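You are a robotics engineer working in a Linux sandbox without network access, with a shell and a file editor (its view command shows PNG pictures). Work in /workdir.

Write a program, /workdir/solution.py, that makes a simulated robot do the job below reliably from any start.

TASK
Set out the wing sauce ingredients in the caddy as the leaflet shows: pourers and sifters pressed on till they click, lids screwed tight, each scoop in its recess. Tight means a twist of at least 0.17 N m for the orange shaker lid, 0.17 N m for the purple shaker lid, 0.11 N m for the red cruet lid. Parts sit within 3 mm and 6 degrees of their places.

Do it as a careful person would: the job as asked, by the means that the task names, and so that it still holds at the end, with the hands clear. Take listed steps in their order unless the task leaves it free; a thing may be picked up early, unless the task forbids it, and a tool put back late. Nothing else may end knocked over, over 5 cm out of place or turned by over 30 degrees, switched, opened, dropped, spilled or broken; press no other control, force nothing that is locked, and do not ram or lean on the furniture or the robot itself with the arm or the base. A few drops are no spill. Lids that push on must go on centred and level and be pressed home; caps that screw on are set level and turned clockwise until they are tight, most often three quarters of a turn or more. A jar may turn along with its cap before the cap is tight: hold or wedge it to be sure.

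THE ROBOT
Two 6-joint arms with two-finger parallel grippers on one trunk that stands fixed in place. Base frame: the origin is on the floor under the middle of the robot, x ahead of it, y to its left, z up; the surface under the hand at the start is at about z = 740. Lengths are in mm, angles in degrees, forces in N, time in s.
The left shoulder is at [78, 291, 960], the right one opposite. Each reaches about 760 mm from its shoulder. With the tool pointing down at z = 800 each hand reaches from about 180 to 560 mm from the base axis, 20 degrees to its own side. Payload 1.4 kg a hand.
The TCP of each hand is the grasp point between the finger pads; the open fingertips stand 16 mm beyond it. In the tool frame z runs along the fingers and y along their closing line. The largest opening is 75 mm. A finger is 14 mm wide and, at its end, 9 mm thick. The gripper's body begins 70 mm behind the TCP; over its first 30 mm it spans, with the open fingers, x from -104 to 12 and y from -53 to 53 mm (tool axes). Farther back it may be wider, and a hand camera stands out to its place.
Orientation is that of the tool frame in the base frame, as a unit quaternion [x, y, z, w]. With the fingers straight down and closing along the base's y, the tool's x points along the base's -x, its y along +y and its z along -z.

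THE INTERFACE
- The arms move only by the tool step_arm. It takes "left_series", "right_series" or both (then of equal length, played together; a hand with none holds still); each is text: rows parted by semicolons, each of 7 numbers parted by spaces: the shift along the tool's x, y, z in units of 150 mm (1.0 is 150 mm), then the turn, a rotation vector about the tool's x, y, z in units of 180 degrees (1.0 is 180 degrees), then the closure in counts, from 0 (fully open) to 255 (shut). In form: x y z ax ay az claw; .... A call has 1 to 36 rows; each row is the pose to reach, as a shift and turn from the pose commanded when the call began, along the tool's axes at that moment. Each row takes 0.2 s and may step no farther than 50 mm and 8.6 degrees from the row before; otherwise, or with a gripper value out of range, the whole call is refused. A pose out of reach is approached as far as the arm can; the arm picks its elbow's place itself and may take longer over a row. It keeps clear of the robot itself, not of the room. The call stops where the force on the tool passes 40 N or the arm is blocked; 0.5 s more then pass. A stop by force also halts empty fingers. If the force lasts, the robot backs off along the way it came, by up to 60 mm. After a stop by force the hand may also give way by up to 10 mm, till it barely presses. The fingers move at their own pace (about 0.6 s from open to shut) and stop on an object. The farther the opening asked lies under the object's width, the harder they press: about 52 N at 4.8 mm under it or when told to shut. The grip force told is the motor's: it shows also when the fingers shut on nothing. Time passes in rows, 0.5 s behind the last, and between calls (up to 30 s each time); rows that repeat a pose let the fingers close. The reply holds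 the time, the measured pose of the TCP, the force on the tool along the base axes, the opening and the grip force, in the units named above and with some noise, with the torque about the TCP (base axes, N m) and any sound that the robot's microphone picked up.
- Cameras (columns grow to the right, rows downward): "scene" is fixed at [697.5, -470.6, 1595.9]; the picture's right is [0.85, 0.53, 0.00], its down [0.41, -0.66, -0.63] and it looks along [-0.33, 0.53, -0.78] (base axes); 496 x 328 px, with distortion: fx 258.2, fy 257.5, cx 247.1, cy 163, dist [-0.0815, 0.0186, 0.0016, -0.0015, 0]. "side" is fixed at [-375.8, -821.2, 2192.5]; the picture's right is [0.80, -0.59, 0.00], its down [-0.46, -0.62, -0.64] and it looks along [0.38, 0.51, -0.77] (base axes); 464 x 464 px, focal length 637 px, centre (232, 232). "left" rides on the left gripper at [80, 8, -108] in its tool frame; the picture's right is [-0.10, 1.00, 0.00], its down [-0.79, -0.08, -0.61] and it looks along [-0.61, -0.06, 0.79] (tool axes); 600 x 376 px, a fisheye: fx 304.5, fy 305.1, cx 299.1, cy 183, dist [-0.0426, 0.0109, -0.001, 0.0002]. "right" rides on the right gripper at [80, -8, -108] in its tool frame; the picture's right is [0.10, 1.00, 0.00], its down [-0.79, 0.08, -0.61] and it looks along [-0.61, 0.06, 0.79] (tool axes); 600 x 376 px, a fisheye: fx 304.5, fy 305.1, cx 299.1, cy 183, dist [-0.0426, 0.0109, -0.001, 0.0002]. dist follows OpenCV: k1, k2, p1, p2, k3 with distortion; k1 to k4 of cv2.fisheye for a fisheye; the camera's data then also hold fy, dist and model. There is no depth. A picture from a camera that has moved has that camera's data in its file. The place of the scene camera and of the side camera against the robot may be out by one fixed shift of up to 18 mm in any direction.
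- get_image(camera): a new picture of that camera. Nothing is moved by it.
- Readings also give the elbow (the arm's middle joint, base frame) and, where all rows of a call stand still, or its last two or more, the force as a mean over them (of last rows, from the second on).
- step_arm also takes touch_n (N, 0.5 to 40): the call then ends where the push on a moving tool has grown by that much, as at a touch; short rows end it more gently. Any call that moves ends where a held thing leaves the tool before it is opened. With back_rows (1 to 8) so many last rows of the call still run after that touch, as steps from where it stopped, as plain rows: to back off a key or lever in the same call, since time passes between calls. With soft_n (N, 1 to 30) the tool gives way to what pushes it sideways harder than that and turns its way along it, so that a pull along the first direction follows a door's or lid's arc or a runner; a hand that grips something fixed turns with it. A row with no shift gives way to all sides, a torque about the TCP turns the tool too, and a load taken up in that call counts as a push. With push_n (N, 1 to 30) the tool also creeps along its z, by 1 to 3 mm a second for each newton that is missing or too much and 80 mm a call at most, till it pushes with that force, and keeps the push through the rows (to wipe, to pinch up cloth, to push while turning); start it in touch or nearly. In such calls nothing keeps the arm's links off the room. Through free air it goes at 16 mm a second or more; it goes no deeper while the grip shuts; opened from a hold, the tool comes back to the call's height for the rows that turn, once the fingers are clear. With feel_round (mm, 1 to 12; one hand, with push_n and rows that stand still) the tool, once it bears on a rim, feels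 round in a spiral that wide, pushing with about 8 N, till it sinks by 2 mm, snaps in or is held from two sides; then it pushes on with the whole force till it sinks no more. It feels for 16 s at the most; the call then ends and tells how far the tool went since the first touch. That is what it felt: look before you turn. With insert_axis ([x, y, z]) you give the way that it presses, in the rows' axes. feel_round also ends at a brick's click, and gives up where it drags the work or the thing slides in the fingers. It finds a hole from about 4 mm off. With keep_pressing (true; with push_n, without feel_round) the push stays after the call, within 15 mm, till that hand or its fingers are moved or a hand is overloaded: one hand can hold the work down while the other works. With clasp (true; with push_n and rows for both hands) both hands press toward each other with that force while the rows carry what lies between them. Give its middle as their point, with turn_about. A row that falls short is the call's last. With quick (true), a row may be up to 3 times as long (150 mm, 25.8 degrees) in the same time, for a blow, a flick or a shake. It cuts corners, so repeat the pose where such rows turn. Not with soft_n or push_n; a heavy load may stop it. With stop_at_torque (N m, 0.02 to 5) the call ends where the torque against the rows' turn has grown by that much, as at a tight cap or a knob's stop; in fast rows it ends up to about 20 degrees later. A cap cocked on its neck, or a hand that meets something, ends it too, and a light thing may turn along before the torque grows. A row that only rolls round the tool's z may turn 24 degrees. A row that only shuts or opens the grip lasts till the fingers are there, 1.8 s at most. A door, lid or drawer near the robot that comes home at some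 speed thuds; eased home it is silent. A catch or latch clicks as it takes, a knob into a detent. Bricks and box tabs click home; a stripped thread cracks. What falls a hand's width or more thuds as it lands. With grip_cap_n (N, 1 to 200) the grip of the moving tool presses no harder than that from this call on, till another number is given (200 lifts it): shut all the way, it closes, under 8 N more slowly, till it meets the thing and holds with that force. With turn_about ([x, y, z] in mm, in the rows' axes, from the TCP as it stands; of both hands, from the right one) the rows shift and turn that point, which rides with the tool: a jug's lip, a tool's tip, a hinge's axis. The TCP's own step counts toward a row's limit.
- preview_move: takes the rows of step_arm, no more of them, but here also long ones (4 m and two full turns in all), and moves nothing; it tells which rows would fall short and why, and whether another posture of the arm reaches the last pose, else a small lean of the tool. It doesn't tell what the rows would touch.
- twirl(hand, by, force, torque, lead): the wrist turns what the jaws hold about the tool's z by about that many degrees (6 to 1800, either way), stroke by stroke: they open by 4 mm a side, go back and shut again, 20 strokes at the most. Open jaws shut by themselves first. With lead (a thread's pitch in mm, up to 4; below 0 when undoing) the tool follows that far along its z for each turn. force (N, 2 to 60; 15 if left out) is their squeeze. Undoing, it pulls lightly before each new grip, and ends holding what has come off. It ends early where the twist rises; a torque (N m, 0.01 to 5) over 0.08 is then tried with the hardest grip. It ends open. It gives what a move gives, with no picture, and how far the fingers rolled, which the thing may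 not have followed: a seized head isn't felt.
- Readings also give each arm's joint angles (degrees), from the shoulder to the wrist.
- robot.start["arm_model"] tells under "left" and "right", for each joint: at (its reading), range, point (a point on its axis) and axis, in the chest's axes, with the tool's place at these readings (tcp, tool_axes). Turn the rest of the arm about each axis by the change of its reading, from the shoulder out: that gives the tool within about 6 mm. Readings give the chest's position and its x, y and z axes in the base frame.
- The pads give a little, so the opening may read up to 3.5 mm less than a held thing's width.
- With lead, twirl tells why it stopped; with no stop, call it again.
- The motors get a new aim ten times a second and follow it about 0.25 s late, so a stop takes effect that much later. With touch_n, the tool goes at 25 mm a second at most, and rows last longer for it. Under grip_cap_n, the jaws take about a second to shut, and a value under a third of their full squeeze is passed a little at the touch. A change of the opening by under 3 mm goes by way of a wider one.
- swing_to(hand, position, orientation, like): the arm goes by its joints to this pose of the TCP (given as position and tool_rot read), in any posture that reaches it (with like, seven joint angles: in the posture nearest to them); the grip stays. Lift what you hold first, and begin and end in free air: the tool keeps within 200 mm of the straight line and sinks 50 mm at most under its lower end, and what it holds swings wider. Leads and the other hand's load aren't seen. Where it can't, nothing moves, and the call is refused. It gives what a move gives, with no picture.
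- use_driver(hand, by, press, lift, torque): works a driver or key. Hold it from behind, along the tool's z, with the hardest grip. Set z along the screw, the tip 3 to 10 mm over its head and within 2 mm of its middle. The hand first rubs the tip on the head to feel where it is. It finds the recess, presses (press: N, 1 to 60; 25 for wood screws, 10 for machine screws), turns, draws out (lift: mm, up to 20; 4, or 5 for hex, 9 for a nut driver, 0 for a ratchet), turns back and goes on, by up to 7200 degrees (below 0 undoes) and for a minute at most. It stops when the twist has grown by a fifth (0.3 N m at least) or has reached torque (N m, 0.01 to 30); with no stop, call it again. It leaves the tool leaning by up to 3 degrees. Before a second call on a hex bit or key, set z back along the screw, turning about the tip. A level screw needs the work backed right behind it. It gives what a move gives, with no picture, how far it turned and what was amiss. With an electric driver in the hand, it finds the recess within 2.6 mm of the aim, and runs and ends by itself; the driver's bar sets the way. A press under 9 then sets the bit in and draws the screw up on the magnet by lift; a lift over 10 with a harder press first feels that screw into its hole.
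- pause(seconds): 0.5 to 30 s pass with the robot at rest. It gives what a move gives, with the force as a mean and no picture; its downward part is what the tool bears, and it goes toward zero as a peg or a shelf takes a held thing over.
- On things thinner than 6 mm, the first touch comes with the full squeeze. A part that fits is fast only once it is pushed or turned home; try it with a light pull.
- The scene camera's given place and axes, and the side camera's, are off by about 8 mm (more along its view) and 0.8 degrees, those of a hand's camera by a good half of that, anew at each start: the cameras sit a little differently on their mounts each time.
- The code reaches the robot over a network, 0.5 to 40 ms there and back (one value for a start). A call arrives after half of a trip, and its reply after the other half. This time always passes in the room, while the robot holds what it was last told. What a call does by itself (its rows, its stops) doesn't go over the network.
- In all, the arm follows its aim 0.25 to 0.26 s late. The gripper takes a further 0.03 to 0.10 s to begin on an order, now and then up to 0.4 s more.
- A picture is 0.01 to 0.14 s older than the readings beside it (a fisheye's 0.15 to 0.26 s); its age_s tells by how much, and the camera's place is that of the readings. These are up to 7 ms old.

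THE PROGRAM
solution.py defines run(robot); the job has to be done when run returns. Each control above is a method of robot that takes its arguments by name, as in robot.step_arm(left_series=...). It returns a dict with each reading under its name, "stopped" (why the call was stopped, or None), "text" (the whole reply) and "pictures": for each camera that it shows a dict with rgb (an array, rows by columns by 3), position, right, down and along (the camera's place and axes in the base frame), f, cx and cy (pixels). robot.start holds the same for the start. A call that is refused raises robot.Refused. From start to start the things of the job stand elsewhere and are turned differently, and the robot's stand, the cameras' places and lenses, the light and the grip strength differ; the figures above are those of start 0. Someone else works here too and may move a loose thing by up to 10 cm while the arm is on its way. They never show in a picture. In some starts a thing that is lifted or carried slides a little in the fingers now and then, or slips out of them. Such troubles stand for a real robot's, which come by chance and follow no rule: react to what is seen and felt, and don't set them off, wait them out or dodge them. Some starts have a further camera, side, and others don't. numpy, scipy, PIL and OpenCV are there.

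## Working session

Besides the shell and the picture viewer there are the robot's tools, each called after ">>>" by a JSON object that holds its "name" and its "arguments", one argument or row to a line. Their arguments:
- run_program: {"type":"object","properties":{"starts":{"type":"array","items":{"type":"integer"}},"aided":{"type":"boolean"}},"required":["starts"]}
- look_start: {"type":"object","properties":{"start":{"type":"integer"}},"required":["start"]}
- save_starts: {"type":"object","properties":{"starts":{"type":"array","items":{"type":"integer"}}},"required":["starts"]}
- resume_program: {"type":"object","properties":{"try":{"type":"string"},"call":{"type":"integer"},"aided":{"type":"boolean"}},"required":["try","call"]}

Start 0 reads:
clock: 0.0
left_position: [286.6, 170.0, 1010.9]
left_tool_rot: [0.001, 1.0, -0.003, 0.0]
left_contact_force: [0.0, 0.5, -0.3]
left_moment: [0.0, 0.01, -0.03]
left_width: 75.0
left_grasp_force: 0.0
left_joint angles: [25.5, 6.3, 0.0, 90.9, 82.6, 89.7, 25.4]
left_elbow: [105.2, 280.1, 1220.3]
right_position: [264.8, -63.6, 963.4]
right_tool_rot: [-0.002, 1.0, 0.003, -0.001]
right_contact_force: [0.2, -0.6, -0.1]
right_moment: [-0.02, 0.0, -0.02]
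right_width: 75.0
right_grasp_force: 0.1
right_joint angles: [43.4, 15.5, 0.0, 90.7, 73.6, 89.7, 43.2]
right_elbow: [124.3, -236.2, 1213.8]
chest position: [-0.1, -0.0, 960.1]
chest axes: [[1.0, 0.0004, 0.0], [-0.0004, 1.0, 0.0], [0.0, 0.0, 1.0]]
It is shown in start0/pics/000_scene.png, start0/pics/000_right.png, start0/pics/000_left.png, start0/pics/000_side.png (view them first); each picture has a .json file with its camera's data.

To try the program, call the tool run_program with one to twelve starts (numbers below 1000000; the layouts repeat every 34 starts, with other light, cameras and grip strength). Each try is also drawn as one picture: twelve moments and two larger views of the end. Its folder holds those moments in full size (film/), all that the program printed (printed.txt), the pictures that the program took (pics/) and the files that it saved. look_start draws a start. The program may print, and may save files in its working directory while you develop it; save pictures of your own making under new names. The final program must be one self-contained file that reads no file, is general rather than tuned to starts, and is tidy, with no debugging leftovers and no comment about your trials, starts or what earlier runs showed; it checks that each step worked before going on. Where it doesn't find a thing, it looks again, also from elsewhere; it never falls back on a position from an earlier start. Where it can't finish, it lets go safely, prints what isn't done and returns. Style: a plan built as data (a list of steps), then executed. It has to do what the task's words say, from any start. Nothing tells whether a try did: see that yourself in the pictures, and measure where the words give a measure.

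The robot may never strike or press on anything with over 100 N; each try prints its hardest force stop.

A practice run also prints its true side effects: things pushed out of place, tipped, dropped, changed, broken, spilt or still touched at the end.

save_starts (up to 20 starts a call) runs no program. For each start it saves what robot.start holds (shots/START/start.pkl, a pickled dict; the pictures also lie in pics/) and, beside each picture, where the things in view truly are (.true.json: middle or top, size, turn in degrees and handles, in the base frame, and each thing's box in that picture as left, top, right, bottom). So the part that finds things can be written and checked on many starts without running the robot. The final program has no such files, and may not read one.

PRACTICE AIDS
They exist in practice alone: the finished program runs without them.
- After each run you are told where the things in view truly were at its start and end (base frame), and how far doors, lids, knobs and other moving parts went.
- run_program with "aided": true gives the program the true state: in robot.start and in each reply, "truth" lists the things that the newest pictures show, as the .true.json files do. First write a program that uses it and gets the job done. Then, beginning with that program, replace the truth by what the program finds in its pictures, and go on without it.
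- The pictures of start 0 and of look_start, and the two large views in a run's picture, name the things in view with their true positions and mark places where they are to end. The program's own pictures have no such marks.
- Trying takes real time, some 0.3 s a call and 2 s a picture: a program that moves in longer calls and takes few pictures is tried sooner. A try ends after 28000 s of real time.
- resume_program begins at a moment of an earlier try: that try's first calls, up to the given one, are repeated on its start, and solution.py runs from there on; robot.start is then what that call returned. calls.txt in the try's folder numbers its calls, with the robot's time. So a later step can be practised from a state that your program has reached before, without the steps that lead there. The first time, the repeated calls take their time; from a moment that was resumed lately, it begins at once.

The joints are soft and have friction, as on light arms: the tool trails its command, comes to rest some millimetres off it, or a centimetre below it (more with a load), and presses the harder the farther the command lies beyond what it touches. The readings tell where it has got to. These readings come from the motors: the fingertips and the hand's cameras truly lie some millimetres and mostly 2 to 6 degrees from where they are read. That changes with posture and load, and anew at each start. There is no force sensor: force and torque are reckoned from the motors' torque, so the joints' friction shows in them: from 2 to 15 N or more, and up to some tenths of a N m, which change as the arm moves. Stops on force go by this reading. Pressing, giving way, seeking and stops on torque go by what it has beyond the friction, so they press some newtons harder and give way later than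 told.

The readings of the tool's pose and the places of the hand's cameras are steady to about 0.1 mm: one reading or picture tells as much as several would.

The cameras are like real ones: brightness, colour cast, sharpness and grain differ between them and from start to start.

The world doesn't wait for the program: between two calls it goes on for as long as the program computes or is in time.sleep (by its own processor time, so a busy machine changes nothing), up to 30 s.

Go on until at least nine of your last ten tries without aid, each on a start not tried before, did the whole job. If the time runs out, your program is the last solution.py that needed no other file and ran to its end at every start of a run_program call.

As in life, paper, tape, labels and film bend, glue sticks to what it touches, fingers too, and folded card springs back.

```bash
cd /workdir; ls -laR . | head -60; nproc; free -g; python3 -c "import cv2, numpy, scipy, sys; print(cv2.__version__, numpy.__version__, scipy.__version__, sys.version)"; for f in start0/pics/*.json; do echo $f; cat $f; echo; done
```

```text
.:
total 16
drwxr-xr-x  4 agent agent 4096 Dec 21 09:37 .
drwxr-xr-x 22 root  root  4096 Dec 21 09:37 ..
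drwxr-xr-x  2 agent agent 4096 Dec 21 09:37 pics
drwxr-xr-x  3 agent agent 4096 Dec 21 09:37 start0

./pics:
total 8
drwxr-xr-x 2 agent agent 4096 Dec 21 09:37 .
drwxr-xr-x 4 agent agent 4096 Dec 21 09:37 ..

./start0:
total 12
drwxr-xr-x 3 agent agent 4096 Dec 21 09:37 .
drwxr-xr-x 4 agent agent 4096 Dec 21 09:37 ..
drwxr-xr-x 2 agent agent 4096 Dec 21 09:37 pics

./start0/pics:
total 1212
drwxr-xr-x 2 agent agent   4096 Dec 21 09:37 .
drwxr-xr-x 3 agent agent   4096 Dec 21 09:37 ..
-rw-r--r-- 1 agent agent    274 Jan  1  1970 000_left.json
-rw-r--r-- 1 agent agent 313719 Jan  1  1970 000_left.png
-rw-r--r-- 1 agent agent    270 Jan  1  1970 000_right.json
-rw-r--r-- 1 agent agent 325746 Jan  1  1970 000_right.png
-rw-r--r-- 1 agent agent    275 Jan  1  1970 000_scene.json
-rw-r--r-- 1 agent agent 251899 Jan  1  1970 000_scene.png
-rw-r--r-- 1 agent agent    198 Jan  1  1970 000_side.json
-rw-r--r-- 1 agent agent 316620 Jan  1  1970 000_side.png
2
               total        used        free      shared  buff/cache   available
Mem:               3           0           3           0           0           3
Swap:              0           0           0
4.12.0 2.3.5 1.16.1 3.13.15 (main, Aug  5 2026, 12:25:43) [GCC 15.3.0]
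start0/pics/000_left.json
{"position": [206.4, 179.5, 1119.3], "right": [0.1004, 0.9949, -0.0059], "down": [0.7876, -0.0758, 0.6116], "along": [0.6081, -0.0661, -0.7911], "f": 304.5, "cx": 299.1, "cy": 183.0, "fy": 305.1, "dist": [-0.0426, 0.0109, -0.001, 0.0002], "model": "fisheye", "age_s": 0.252}
start0/pics/000_right.json
{"position": [184.6, -71.7, 1071.9], "right": [-0.1007, 0.9949, 0.0073], "down": [0.789, 0.0754, 0.6097], "along": [0.606, 0.0672, -0.7926], "f": 304.5, "cx": 299.1, "cy": 183.0, "fy": 305.1, "dist": [-0.0426, 0.0109, -0.001, 0.0002], "model": "fisheye", "age_s": 0.212}
start0/pics/000_scene.json
{"position": [697.5, -470.6, 1595.9], "right": [0.8486, 0.5291, 0.0], "down": [0.4124, -0.6614, -0.6265], "along": [-0.3315, 0.5316, -0.7794], "f": 258.2, "cx": 247.1, "cy": 163.0, "fy": 257.5, "dist": [-0.0815, 0.0186, 0.0016, -0.0015, 0], "model": "radial", "age_s": 0.074}
start0/pics/000_side.json
{"position": [-375.8, -821.2, 2192.5], "right": [0.8047, -0.5937, 0.0], "down": [-0.4575, -0.6201, -0.6373], "along": [0.3784, 0.5128, -0.7706], "f": 637.4, "cx": 232.0, "cy": 232.0, "age_s": 0.088}
```

View /workdir/start0/pics/000_scene.png

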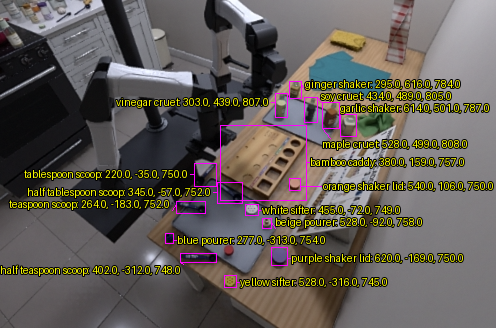

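View /workdir/start0/pics/000_right.png

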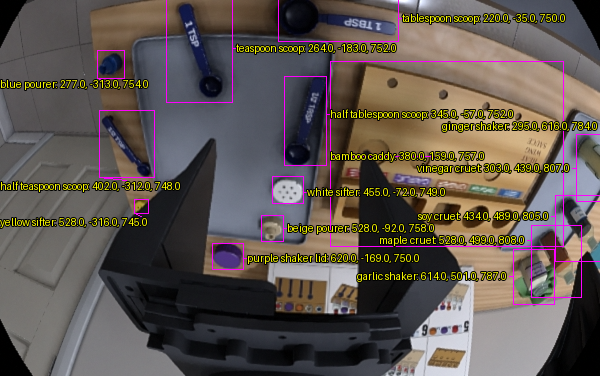

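View /workdir/start0/pics/000_left.png

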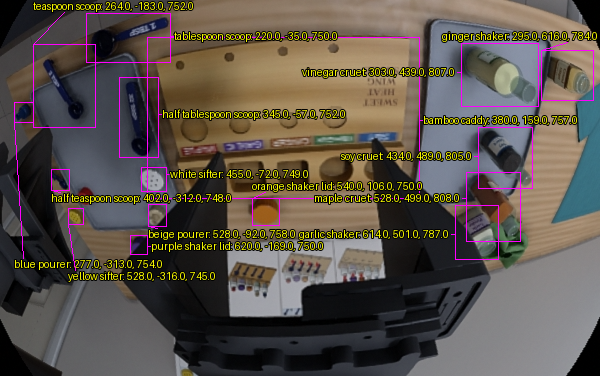

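View /workdir/start0/pics/000_side.png

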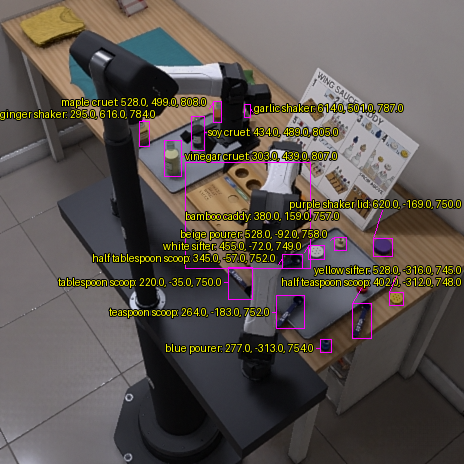

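>>> {"name": "save_starts", "arguments": {
  "starts": [0,1,2,3,4,5,6,7,8,9,10,11,12,13,14,15,16,17,18,19]
}}

```text
shots/0: start.pkl, pics/000_scene.true.json, pics/000_right.true.json, pics/000_left.true.json, pics/000_side.true.json
shots/1: start.pkl, pics/000_scene.true.json, pics/000_right.true.json, pics/000_left.true.json, pics/000_side.true.json
shots/2: start.pkl, pics/000_scene.true.json, pics/000_right.true.json, pics/000_left.true.json, pics/000_side.true.json
shots/3: start.pkl, pics/000_scene.true.json, pics/000_right.true.json, pics/000_left.true.json, pics/000_side.true.json
shots/4: start.pkl, pics/000_scene.true.json, pics/000_right.true.json, pics/000_left.true.json, pics/000_side.true.json
shots/5: start.pkl, pics/000_scene.true.json, pics/000_right.true.json, pics/000_left.true.json, pics/000_side.true.json
shots/6: start.pkl, pics/000_scene.true.json, pics/000_right.true.json, pics/000_left.true.json, pics/000_side.true.json
shots/7: start.pkl, pics/000_scene.true.json, pics/000_right.true.json, pics/000_left.true.json, pics/000_side.true.json
shots/8: start.pkl, pics/000_scene.true.json, pics/000_right.true.json, pics/000_left.true.json, pics/000_side.true.json
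shots/9: start.pkl, pics/000_scene.true.json, pics/000_right.true.json, pics/000_left.true.json, pics/000_side.true.json
shots/10: start.pkl, pics/000_scene.true.json, pics/000_right.true.json, pics/000_left.true.json, pics/000_side.true.json
shots/11: start.pkl, pics/000_scene.true.json, pics/000_right.true.json, pics/000_left.true.json, pics/000_side.true.json
shots/12: start.pkl, pics/000_scene.true.json, pics/000_right.true.json, pics/000_left.true.json, pics/000_side.true.json
shots/13: start.pkl, pics/000_scene.true.json, pics/000_right.true.json, pics/000_left.true.json, pics/000_side.true.json
shots/14: start.pkl, pics/000_scene.true.json, pics/000_right.true.json, pics/000_left.true.json, pics/000_side.true.json
shots/15: start.pkl, pics/000_scene.true.json, pics/000_right.true.json, pics/000_left.true.json, pics/000_side.true.json
shots/16: start.pkl, pics/000_scene.true.json, pics/000_right.true.json, pics/000_left.true.json, pics/000_side.true.json
shots/17: start.pkl, pics/000_scene.true.json, pics/000_right.true.json, pics/000_left.true.json, pics/000_side.true.json
shots/18: start.pkl, pics/000_scene.true.json, pics/000_right.true.json, pics/000_left.true.json, pics/000_side.true.json
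shots/19: start.pkl, pics/000_scene.true.json, pics/000_right.true.json, pics/000_left.true.json, pics/000_side.true.json
```

```bash
cd /workdir; ls shots shots/0 shots/0/pics; cat shots/0/pics/*scene.true.json
```

```text
shots:
0
1
10
11
12
13
14
15
16
17
18
19
2
3
4
5
6
7
8
9

shots/0:
pics
start.pkl

shots/0/pics:
000_left.json
000_left.png
000_left.true.json
000_right.json
000_right.png
000_right.true.json
000_scene.json
000_scene.png
000_scene.true.json
000_side.json
000_side.png
000_side.true.json
{"time_s": 0.0, "things": [{"name": "bamboo caddy", "centre": [380.0, 159.0, 757.0], "size": [324.0, 220.0, 34.0], "yaw": -91.0, "tilt": 0, "foot_top_z": [740.0, 774.0], "box": [220, 125, 306, 200]}, {"name": "soy cruet", "centre": [434.0, 489.0, 805.0], "size": [41.0, 41.0, 122.0], "yaw": -63.0, "tilt": 0, "foot_top_z": [744.0, 866.0], "box": [304, 97, 317, 122]}, {"name": "vinegar cruet", "centre": [303.0, 439.0, 807.0], "size": [46.0, 46.0, 126.0], "yaw": 92.0, "tilt": 0, "foot_top_z": [744.0, 870.0], "box": [275, 93, 287, 117]}, {"name": "ginger shaker", "centre": [295.0, 616.0, 784.0], "size": [42.0, 42.0, 88.0], "yaw": 0.0, "tilt": 0, "foot_top_z": [740.0, 828.0], "box": [289, 81, 301, 98]}, {"name": "garlic shaker", "centre": [614.0, 501.0, 787.0], "size": [51.0, 51.0, 94.0], "yaw": -62.0, "tilt": 0, "foot_top_z": [740.0, 834.0], "box": [340, 114, 356, 136]}, {"name": "maple cruet", "centre": [528.0, 499.0, 808.0], "size": [45.0, 45.0, 128.0], "yaw": 59.0, "tilt": 0, "foot_top_z": [744.0, 872.0], "box": [322, 102, 339, 128]}, {"name": "half tablespoon scoop", "centre": [345.0, -57.0, 752.0], "size": [33.0, 118.0, 16.0], "yaw": -99.0, "tilt": 0, "foot_top_z": [744.0, 760.0], "box": [217, 182, 242, 203]}, {"name": "half teaspoon scoop", "centre": [402.0, -312.0,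 748.0], "size": [24.0, 113.0, 16.0], "yaw": -61.0, "tilt": 0, "foot_top_z": [740.0, 756.0], "box": [180, 253, 216, 262]}, {"name": "teaspoon scoop", "centre": [264.0, -183.0, 752.0], "size": [29.0, 116.0, 16.0], "yaw": -73.0, "tilt": 0, "foot_top_z": [744.0, 760.0], "box": [176, 201, 205, 213]}, {"name": "tablespoon scoop", "centre": [220.0, -35.0, 750.0], "size": [41.0, 122.0, 19.0], "yaw": -180.0, "tilt": 0, "foot_top_z": [740.0, 759.0], "box": [194, 163, 216, 186]}, {"name": "blue pourer", "centre": [277.0, -313.0, 754.0], "size": [26.0, 26.0, 29.0], "yaw": 118.0, "tilt": 0, "foot_top_z": [740.0, 769.0], "box": [165, 233, 173, 243]}, {"name": "beige pourer", "centre": [528.0, -92.0, 758.0], "size": [32.0, 32.0, 29.0], "yaw": 131.0, "tilt": 0, "foot_top_z": [744.0, 773.0], "box": [262, 218, 271, 228]}, {"name": "yellow sifter", "centre": [528.0, -316.0, 745.0], "size": [35.0, 35.0, 10.0], "yaw": -118.0, "tilt": 0, "foot_top_z": [740.0, 750.0], "box": [224, 275, 236, 287]}, {"name": "orange shaker lid", "centre": [540.0, 106.0, 750.0], "size": [43.0, 43.0, 20.0], "yaw": 82.0, "tilt": 0, "foot_top_z": [740.0, 760.0], "box": [289, 178, 300, 190]}, {"name": "white sifter", "centre": [455.0, -72.0, 749.0], "size": [43.0, 43.0, 10.0], "yaw": -90.0, "tilt": 0, "foot_top_z": [744.0, 754.0], "box": [245, 204, 258, 215]}, {"name": "purple shaker lid", "centre": [620.0, -169.0, 750.0], "size": [51.0, 51.0, 20.0], "yaw": -39.0, "tilt": 0, "foot_top_z": [740.0, 760.0], "box": [271, 247, 287, 265]}]}
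```

>>> {"name": "save_starts", "arguments": {
  "starts": [20,21,22,23,24,25,26,27,28,29,30,31,32,33]
}}

```text
shots/20: start.pkl, pics/000_scene.true.json, pics/000_right.true.json, pics/000_left.true.json, pics/000_side.true.json
shots/21: start.pkl, pics/000_scene.true.json, pics/000_right.true.json, pics/000_left.true.json, pics/000_side.true.json
shots/22: start.pkl, pics/000_scene.true.json, pics/000_right.true.json, pics/000_left.true.json, pics/000_side.true.json
shots/23: start.pkl, pics/000_scene.true.json, pics/000_right.true.json, pics/000_left.true.json, pics/000_side.true.json
shots/24: start.pkl, pics/000_scene.true.json, pics/000_right.true.json, pics/000_left.true.json, pics/000_side.true.json
shots/25: start.pkl, pics/000_scene.true.json, pics/000_right.true.json, pics/000_left.true.json, pics/000_side.true.json
shots/26: start.pkl, pics/000_scene.true.json, pics/000_right.true.json, pics/000_left.true.json, pics/000_side.true.json
shots/27: start.pkl, pics/000_scene.true.json, pics/000_right.true.json, pics/000_left.true.json, pics/000_side.true.json
shots/28: start.pkl, pics/000_scene.true.json, pics/000_right.true.json, pics/000_left.true.json, pics/000_side.true.json
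shots/29: start.pkl, pics/000_scene.true.json, pics/000_right.true.json, pics/000_left.true.json, pics/000_side.true.json
shots/30: start.pkl, pics/000_scene.true.json, pics/000_right.true.json, pics/000_left.true.json, pics/000_side.true.json
shots/31: start.pkl, pics/000_scene.true.json, pics/000_right.true.json, pics/000_left.true.json, pics/000_side.true.json
shots/32: start.pkl, pics/000_scene.true.json, pics/000_right.true.json, pics/000_left.true.json, pics/000_side.true.json
shots/33: start.pkl, pics/000_scene.true.json, pics/000_right.true.json, pics/000_left.true.json, pics/000_side.true.json
```

```bash
cd /workdir; python3 -c "
import pickle
s=pickle.load(open('shots/0/start.pkl','rb'))
for k,v in s.items():
    if k=='pictures':
        for c,p in v.items(): print(c,{a:(b if a!='rgb' else b.shape) for a,b in p.items()})
    else: print(k,repr(v))
"; pip list 2>/dev/null; which gcc g++ cc clang
```

```text
stopped None
text 'clock: 0.0\nleft_position: [286.6, 170.0, 1010.9]\nleft_tool_rot: [0.001, 1.0, -0.003, 0.0]\nleft_contact_force: [0.0, 0.5, -0.3]\nleft_moment: [0.0, 0.01, -0.03]\nleft_width: 75.0\nleft_grasp_force: 0.0\nleft_joint angles: [25.5, 6.3, 0.0, 90.9, 82.6, 89.7, 25.4]\nleft_elbow: [105.2, 280.1, 1220.3]\nright_position: [264.8, -63.6, 963.4]\nright_tool_rot: [-0.002, 1.0, 0.003, -0.001]\nright_contact_force: [0.2, -0.6, -0.1]\nright_moment: [-0.02, 0.0, -0.02]\nright_width: 75.0\nright_grasp_force: 0.1\nright_joint angles: [43.4, 15.5, 0.0, 90.7, 73.6, 89.7, 43.2]\nright_elbow: [124.3, -236.2, 1213.8]\nchest position: [-0.1, -0.0, 960.1]\nchest axes: [[1.0, 0.0004, 0.0], [-0.0004, 1.0, 0.0], [0.0, 0.0, 1.0]]'
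clock 0.0
left_position [286.6, 170.0, 1010.9]
left_tool_rot [0.001, 1.0, -0.003, 0.0]
left_contact_force [0.0, 0.5, -0.3]
left_moment [0.0, 0.01, -0.03]
left_width 75.0
left_grasp_force 0.0
left_joint angles [25.5, 6.3, 0.0, 90.9, 82.6, 89.7, 25.4]
left_elbow [105.2, 280.1, 1220.3]
right_position [264.8, -63.6, 963.4]
right_tool_rot [-0.002, 1.0, 0.003, -0.001]
right_contact_force [0.2, -0.6, -0.1]
right_moment [-0.02, 0.0, -0.02]
right_width 75.0
right_grasp_force 0.1
right_joint angles [43.4, 15.5, 0.0, 90.7, 73.6, 89.7, 43.2]
right_elbow [124.3, -236.2, 1213.8]
chest position [-0.1, -0.0, 960.1]
chest axes [[1.0, 0.0004, 0.0], [-0.0004, 1.0, 0.0], [0.0, 0.0, 1.0]]
scene {'position': array([ 697.5, -470.6, 1595.9]), 'right': array([0.8486, 0.5291, 0.    ]), 'down': array([ 0.4124, -0.6614, -0.6265]), 'along': array([-0.3315,  0.5316, -0.7794]), 'f': 258.2, 'cx': 247.1, 'cy': 163.0, 'fy': 257.5, 'dist': array([-0.0815,  0.0186,  0.0016, -0.0015,  0.    ]), 'model': 'radial', 'age_s': 0.074, 'rgb': (328, 496, 3)}
right {'position': array([ 184.6,  -71.7, 1071.9]), 'right': array([-0.1007,  0.9949,  0.0073]), 'down': array([0.789 , 0.0754, 0.6097]), 'along': array([ 0.606 ,  0.0672, -0.7926]), 'f': 304.5, 'cx': 299.1, 'cy': 183.0, 'fy': 305.1, 'dist': array([-0.0426,  0.0109, -0.001 ,  0.0002]), 'model': 'fisheye', 'age_s': 0.212, 'rgb': (376, 600, 3)}
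left {'position': array([ 206.4,  179.5, 1119.3]), 'right': array([ 0.1004,  0.9949, -0.0059]), 'down': array([ 0.7876, -0.0758,  0.6116]), 'along': array([ 0.6081, -0.0661, -0.7911]), 'f': 304.5, 'cx': 299.1, 'cy': 183.0, 'fy': 305.1, 'dist': array([-0.0426,  0.0109, -0.001 ,  0.0002]), 'model': 'fisheye', 'age_s': 0.252, 'rgb': (376, 600, 3)}
side {'position': array([-375.8, -821.2, 2192.5]), 'right': array([ 0.8047, -0.5937,  0.    ]), 'down': array([-0.4575, -0.6201, -0.6373]), 'along': array([ 0.3784,  0.5128, -0.7706]), 'f': 637.4, 'cx': 232.0, 'cy': 232.0, 'age_s': 0.088, 'rgb': (464, 464, 3)}
arm_model {'left': {'at': [25.49, 6.32, 0.0, 90.91, 82.59, 89.66, 25.36], 'range': [[-148.0, 173.0], [-88.0, 118.0], [0.0, 0.0], [2.0, 175.0], [-88.0, 88.0], [2.0, 178.0], [-118.0, 118.0]], 'point': [[60.0, 300.0, -40.9], [78.0, 291.4, 0.0], [78.0, 291.4, 0.0], [104.3, 278.9, 262.4], [330.5, 171.0, 291.1], [366.4, 154.0, 217.2], [330.7, 170.7, 181.8]], 'axis': [[0.0, 0.0, -1.0], [0.4303, 0.9027, 0.0], [0.0, 0.0, 0.0], [0.4303, 0.9027, 0.0], [0.4303, 0.9027, 0.0], [0.9027, -0.4303, 0.0032], [-0.0003, 0.0067, 1.0]], 'slides': [False, False, False, False, False, False, False], 'tcp': [286.8, 169.9, 50.8], 'tool_axes': [[-1.0, 0.0022, -0.0004], [0.0022, 1.0, -0.0067], [0.0003, -0.0067, -1.0]]}, 'right': {'at': [43.41, 15.51, 0.0, 90.71, 73.63, 89.67, 43.19], 'range': [[-148.0, 173.0], [-88.0, 118.0], [0.0, 0.0], [2.0, 175.0], [-88.0, 88.0], [2.0, 178.0], [-118.0, 118.0]], 'point': [[60.0, -300.0, -40.9], [74.5, -286.2, 0.0], [74.5, -286.2, 0.0], [125.8, -237.7, 254.4], [308.9, -64.5, 243.6], [337.7, -37.3, 169.7], [309.0, -64.2, 134.3]], 'axis': [[0.0, 0.0, 1.0], [-0.6872, 0.7264, 0.0], [0.0, 0.0, 0.0], [-0.6872, 0.7264, 0.0], [-0.6872, 0.7264, 0.0], [-0.7264, -0.6872, -0.0028],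 [-0.0019, 0.006, -1.0]], 'slides': [False, False, False, False, False, False, False], 'tcp': [264.7, -63.6, 3.4], 'tool_axes': [[-1.0, -0.0039, 0.0019], [-0.0039, 1.0, 0.006], [-0.0019, 0.006, -1.0]]}}which: no gcc in (/usr/local/sbin:/usr/local/bin:/usr/sbin:/usr/bin:/sbin:/bin)
which: no g++ in (/usr/local/sbin:/usr/local/bin:/usr/sbin:/usr/bin:/sbin:/bin)
which: no cc in (/usr/local/sbin:/usr/local/bin:/usr/sbin:/usr/bin:/sbin:/bin)
which: no clang in (/usr/local/sbin:/usr/local/bin:/usr/sbin:/usr/bin:/sbin:/bin)
```

```bash
cd /workdir; mkdir -p tools view; cat > tools/up.py <<'E'
import sys,cv2,numpy as np
# up.py in out scale [x0 y0 x1 y1]
im=cv2.imread(sys.argv[1]); s=float(sys.argv[3])
if len(sys.argv)>4:
    x0,y0,x1,y1=map(int,sys.argv[4:8]); im=im[y0:y1,x0:x1]
cv2.imwrite(sys.argv[2],cv2.resize(im,None,fx=s,fy=s,interpolation=cv2.INTER_CUBIC))
E
python3 tools/up.py shots/0/pics/000_side.png view/a.png 4 200 50 464 370
python3 tools/up.py shots/0/pics/000_left.png view/b.png 2.5
python3 tools/up.py shots/0/pics/000_right.png view/c.png 2.5
python3 - <<'E'
import json,glob
import numpy as np
for s in range(34):
    T={}
    for f in glob.glob(f'shots/{s}/pics/*.true.json'):
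        for t in json.load(open(f))['things']: T[t['name']]=t
    print(s,len(T))
    if s<6:
        for n,t in sorted(T.items()): print('   ',n,t['centre'],t['size'],t['yaw'],t['tilt'],t['foot_top_z'],[k for k in t if k not in('name','centre','size','yaw','tilt','foot_top_z','box')])
E
```

```text
0 16
    bamboo caddy [380.0, 159.0, 757.0] [324.0, 220.0, 34.0] -91.0 0 [740.0, 774.0] []
    beige pourer [528.0, -92.0, 758.0] [32.0, 32.0, 29.0] 131.0 0 [744.0, 773.0] []
    blue pourer [277.0, -313.0, 754.0] [26.0, 26.0, 29.0] 118.0 0 [740.0, 769.0] []
    garlic shaker [614.0, 501.0, 787.0] [51.0, 51.0, 94.0] -62.0 0 [740.0, 834.0] []
    ginger shaker [295.0, 616.0, 784.0] [42.0, 42.0, 88.0] 0.0 0 [740.0, 828.0] []
    half tablespoon scoop [345.0, -57.0, 752.0] [33.0, 118.0, 16.0] -99.0 0 [744.0, 760.0] []
    half teaspoon scoop [402.0, -312.0, 748.0] [24.0, 113.0, 16.0] -61.0 0 [740.0, 756.0] []
    maple cruet [528.0, 499.0, 808.0] [45.0, 45.0, 128.0] 59.0 0 [744.0, 872.0] []
    orange shaker lid [540.0, 106.0, 750.0] [43.0, 43.0, 20.0] 82.0 0 [740.0, 760.0] []
    purple shaker lid [620.0, -169.0, 750.0] [51.0, 51.0, 20.0] -39.0 0 [740.0, 760.0] []
    soy cruet [434.0, 489.0, 805.0] [41.0, 41.0, 122.0] -63.0 0 [744.0, 866.0] []
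    tablespoon scoop [220.0, -35.0, 750.0] [41.0, 122.0, 19.0] -180.0 0 [740.0, 759.0] []
    teaspoon scoop [264.0, -183.0, 752.0] [29.0, 116.0, 16.0] -73.0 0 [744.0, 760.0] []
    vinegar cruet [303.0, 439.0, 807.0] [46.0, 46.0, 126.0] 92.0 0 [744.0, 870.0] []
    white sifter [455.0, -72.0, 749.0] [43.0, 43.0, 10.0] -90.0 0 [744.0, 754.0] []
    yellow sifter [528.0, -316.0, 745.0] [35.0, 35.0, 10.0] -118.0 0 [740.0, 750.0] []
1 16
    bamboo caddy [500.0, 10.0, 757.0] [324.0, 220.0, 34.0] -90.0 0 [740.0, 774.0] []
    beige pourer [644.0, -166.0, 754.0] [32.0, 32.0, 29.0] 79.0 0 [740.0, 769.0] []
    blue pourer [403.0, -467.0, 754.0] [26.0, 26.0, 29.0] -47.0 0 [740.0, 769.0] []
    garlic shaker [474.0, 486.0, 787.0] [51.0, 51.0, 94.0] -159.0 0 [740.0, 834.0] []
    ginger shaker [425.0, 256.0, 788.0] [42.0, 42.0, 88.0] -78.0 0 [744.0, 832.0] []
    half tablespoon scoop [437.0, -223.0, 752.0] [33.0, 118.0, 16.0] -90.0 0 [744.0, 760.0] []
    half teaspoon scoop [406.0, -393.0, 752.0] [24.0, 113.0, 16.0] 84.0 0 [744.0, 760.0] []
    maple cruet [555.0, 268.0, 808.0] [45.0, 45.0, 128.0] 77.0 0 [744.0, 872.0] []
    orange shaker lid [580.0, -464.0, 750.0] [43.0, 43.0, 20.0] 64.0 0 [740.0, 760.0] []
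    purple shaker lid [339.0, -37.0, 750.0] [51.0, 51.0, 20.0] -124.0 0 [740.0, 760.0] []
    soy cruet [735.0, 318.0, 801.0] [41.0, 41.0, 122.0] -6.0 0 [740.0, 862.0] []
    tablespoon scoop [569.0, -312.0, 754.0] [41.0, 122.0, 19.0] -95.0 0 [744.0, 763.0] []
    teaspoon scoop [436.0, -277.0, 752.0] [29.0, 116.0, 16.0] -90.0 0 [744.0, 760.0] []
    vinegar cruet [360.0, 335.0, 807.0] [46.0, 46.0, 126.0] 131.0 0 [744.0, 870.0] []
    white sifter [714.0, -284.0, 745.0] [43.0, 43.0, 10.0] 174.0 0 [740.0, 750.0] []
    yellow sifter [710.0, -413.0, 745.0] [35.0, 35.0, 10.0] 82.0 0 [740.0, 750.0] []
2 16
    bamboo caddy [375.0, 22.0, 757.0] [324.0, 220.0, 34.0] -89.0 0 [740.0, 774.0] []
    beige pourer [516.0, -209.0, 758.0] [32.0, 32.0, 29.0] -165.0 0 [744.0, 773.0] []
    blue pourer [591.0, -457.0, 754.0] [26.0, 26.0, 29.0] 59.0 0 [740.0, 769.0] []
    garlic shaker [391.0, 320.0, 791.0] [51.0, 51.0, 94.0] -146.0 0 [744.0, 838.0] []
    ginger shaker [303.0, 298.0, 788.0] [42.0, 42.0, 88.0] 83.0 0 [744.0, 832.0] []
    half tablespoon scoop [337.0, -223.0, 752.0] [33.0, 118.0, 16.0] -90.0 0 [744.0, 760.0] []
    half teaspoon scoop [306.0, -354.0, 752.0] [24.0, 113.0, 16.0] 130.0 0 [744.0, 760.0] []
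    maple cruet [482.0, 233.0, 808.0] [45.0, 45.0, 128.0] 87.0 0 [744.0, 872.0] []
    orange shaker lid [413.0, -369.0, 754.0] [43.0, 43.0, 20.0] 59.0 0 [744.0, 764.0] []
    purple shaker lid [540.0, -20.0, 750.0] [51.0, 51.0, 20.0] -86.0 0 [740.0, 760.0] []
    soy cruet [444.0, 421.0, 805.0] [41.0, 41.0, 122.0] -91.0 0 [744.0, 866.0] []
    tablespoon scoop [293.0, -450.0, 750.0] [41.0, 122.0, 19.0] 92.0 0 [740.0, 759.0] []
    teaspoon scoop [336.0, -277.0, 752.0] [29.0, 116.0, 16.0] -90.0 0 [744.0, 760.0] []
    vinegar cruet [431.0, 494.0, 803.0] [46.0, 46.0, 126.0] -82.0 0 [740.0, 866.0] []
    white sifter [489.0, -345.0, 749.0] [43.0, 43.0, 10.0] 86.0 0 [744.0, 754.0] []
    yellow sifter [590.0, -328.0, 745.0] [35.0, 35.0, 10.0] -45.0 0 [740.0, 750.0] []
3 16
    bamboo caddy [526.0, 48.0, 757.0] [324.0, 220.0, 34.0] 86.0 0 [740.0, 774.0] []
    beige pourer [366.0, -23.0, 754.0] [32.0, 32.0, 29.0] 125.0 0 [740.0, 769.0] []
    blue pourer [378.0, -433.0, 754.0] [26.0, 26.0, 29.0] -59.0 0 [740.0, 769.0] []
    garlic shaker [535.0, 538.0, 787.0] [51.0, 51.0, 94.0] 178.0 0 [740.0, 834.0] []
    ginger shaker [461.0, 306.0, 788.0] [42.0, 42.0, 88.0] 150.0 0 [744.0, 832.0] []
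    half tablespoon scoop [437.0, -173.0, 752.0] [33.0, 118.0, 16.0] -90.0 0 [744.0, 760.0] []
    half teaspoon scoop [547.0, -422.0, 748.0] [24.0, 113.0, 16.0] -92.0 0 [740.0, 756.0] []
    maple cruet [543.0, 290.0, 808.0] [45.0, 45.0, 128.0] -67.0 0 [744.0, 872.0] []
    orange shaker lid [639.0, -174.0, 754.0] [43.0, 43.0, 20.0] -17.0 0 [744.0, 764.0] []
    purple shaker lid [720.0, -246.0, 750.0] [51.0, 51.0, 20.0] 75.0 0 [740.0, 760.0] []
    soy cruet [671.0, 568.0, 801.0] [41.0, 41.0, 122.0] 19.0 0 [740.0, 862.0] []
    tablespoon scoop [439.0, -283.0, 754.0] [41.0, 122.0, 19.0] -90.0 0 [744.0, 763.0] []
    teaspoon scoop [605.0, -251.0, 752.0] [29.0, 116.0, 16.0] 83.0 0 [744.0, 760.0] []
    vinegar cruet [604.0, 406.0, 807.0] [46.0, 46.0, 126.0] -65.0 0 [744.0, 870.0] []
    white sifter [566.0, -330.0, 749.0] [43.0, 43.0, 10.0] 179.0 0 [744.0, 754.0] []
    yellow sifter [315.0, -216.0, 745.0] [35.0, 35.0, 10.0] -103.0 0 [740.0, 750.0] []
4 16
    bamboo caddy [450.0, 210.0, 757.0] [324.0, 220.0, 34.0] -90.0 0 [740.0, 774.0] []
    beige pourer [617.0, 144.0, 754.0] [32.0, 32.0, 29.0] -158.0 0 [740.0, 769.0] []
    blue pourer [367.0, -262.0, 754.0] [26.0, 26.0, 29.0] 59.0 0 [740.0, 769.0] []
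    garlic shaker [544.0, 540.0, 791.0] [51.0, 51.0, 94.0] 93.0 0 [744.0, 838.0] []
    ginger shaker [278.0, 324.0, 784.0] [42.0, 42.0, 88.0] 115.0 0 [740.0, 828.0] []
    half tablespoon scoop [511.0, -252.0, 748.0] [33.0, 118.0, 16.0] 79.0 0 [740.0, 756.0] []
    half teaspoon scoop [385.0, -187.0, 752.0] [24.0, 113.0, 16.0] -90.0 0 [744.0, 760.0] []
    maple cruet [763.0, 495.0, 804.0] [45.0, 45.0, 128.0] -131.0 0 [740.0, 868.0] []
    orange shaker lid [582.0, -165.0, 754.0] [43.0, 43.0, 20.0] -109.0 0 [744.0, 764.0] []
    purple shaker lid [490.0, -21.0, 754.0] [51.0, 51.0, 20.0] -10.0 0 [744.0, 764.0] []
    soy cruet [319.0, 480.0, 805.0] [41.0, 41.0, 122.0] -110.0 0 [744.0, 866.0] []
    tablespoon scoop [389.0, -133.0, 754.0] [41.0, 122.0, 19.0] -90.0 0 [744.0, 763.0] []
    teaspoon scoop [386.0, -77.0, 752.0] [29.0, 116.0, 16.0] -90.0 0 [744.0, 760.0] []
    vinegar cruet [423.0, 691.0, 803.0] [46.0, 46.0, 126.0] 137.0 0 [740.0, 866.0] []
    white sifter [271.0, -106.0, 745.0] [43.0, 43.0, 10.0] 156.0 0 [740.0, 750.0] []
    yellow sifter [664.0, -44.0, 745.0] [35.0, 35.0, 10.0] 144.0 0 [740.0, 750.0] []
5 16
    bamboo caddy [328.0, 116.0, 757.0] [324.0, 220.0, 34.0] -91.0 0 [740.0, 774.0] []
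    beige pourer [563.0, -271.0, 754.0] [32.0, 32.0, 29.0] 174.0 0 [740.0, 769.0] []
    blue pourer [420.0, -362.0, 754.0] [26.0, 26.0, 29.0] -108.0 0 [740.0, 769.0] []
    garlic shaker [473.0, 346.0, 791.0] [51.0, 51.0, 94.0] 30.0 0 [744.0, 838.0] []
    ginger shaker [257.0, 478.0, 788.0] [42.0, 42.0, 88.0] -150.0 0 [744.0, 832.0] []
    half tablespoon scoop [287.0, -123.0, 752.0] [33.0, 118.0, 16.0] -90.0 0 [744.0, 760.0] []
    half teaspoon scoop [285.0, -287.0, 752.0] [24.0, 113.0, 16.0] -90.0 0 [744.0, 760.0] []
    maple cruet [333.0, 572.0, 804.0] [45.0, 45.0, 128.0] 162.0 0 [740.0, 868.0] []
    orange shaker lid [482.0, -156.0, 754.0] [43.0, 43.0, 20.0] -175.0 0 [744.0, 764.0] []
    purple shaker lid [492.0, -9.0, 750.0] [51.0, 51.0, 20.0] -20.0 0 [740.0, 760.0] []
    soy cruet [621.0, 374.0, 801.0] [41.0, 41.0, 122.0] 34.0 0 [740.0, 862.0] []
    tablespoon scoop [291.0, -195.0, 754.0] [41.0, 122.0, 19.0] -67.0 0 [744.0, 763.0] []
    teaspoon scoop [430.0, -274.0, 752.0] [29.0, 116.0, 16.0] -97.0 0 [744.0, 760.0] []
    vinegar cruet [343.0, 471.0, 807.0] [46.0, 46.0, 126.0] -116.0 0 [744.0, 870.0] []
    white sifter [529.0, 157.0, 745.0] [43.0, 43.0, 10.0] 55.0 0 [740.0, 750.0] []
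    yellow sifter [314.0, -351.0, 745.0] [35.0, 35.0, 10.0] -110.0 0 [740.0, 750.0] []
6 16
7 16
8 16
9 16
10 16
11 16
12 16
13 16
14 16
15 16
16 16
17 16
18 16
19 16
20 16
21 16
22 16
23 16
24 16
25 16
26 16
27 16
28 16
29 16
30 16
31 16
32 16
33 16
```

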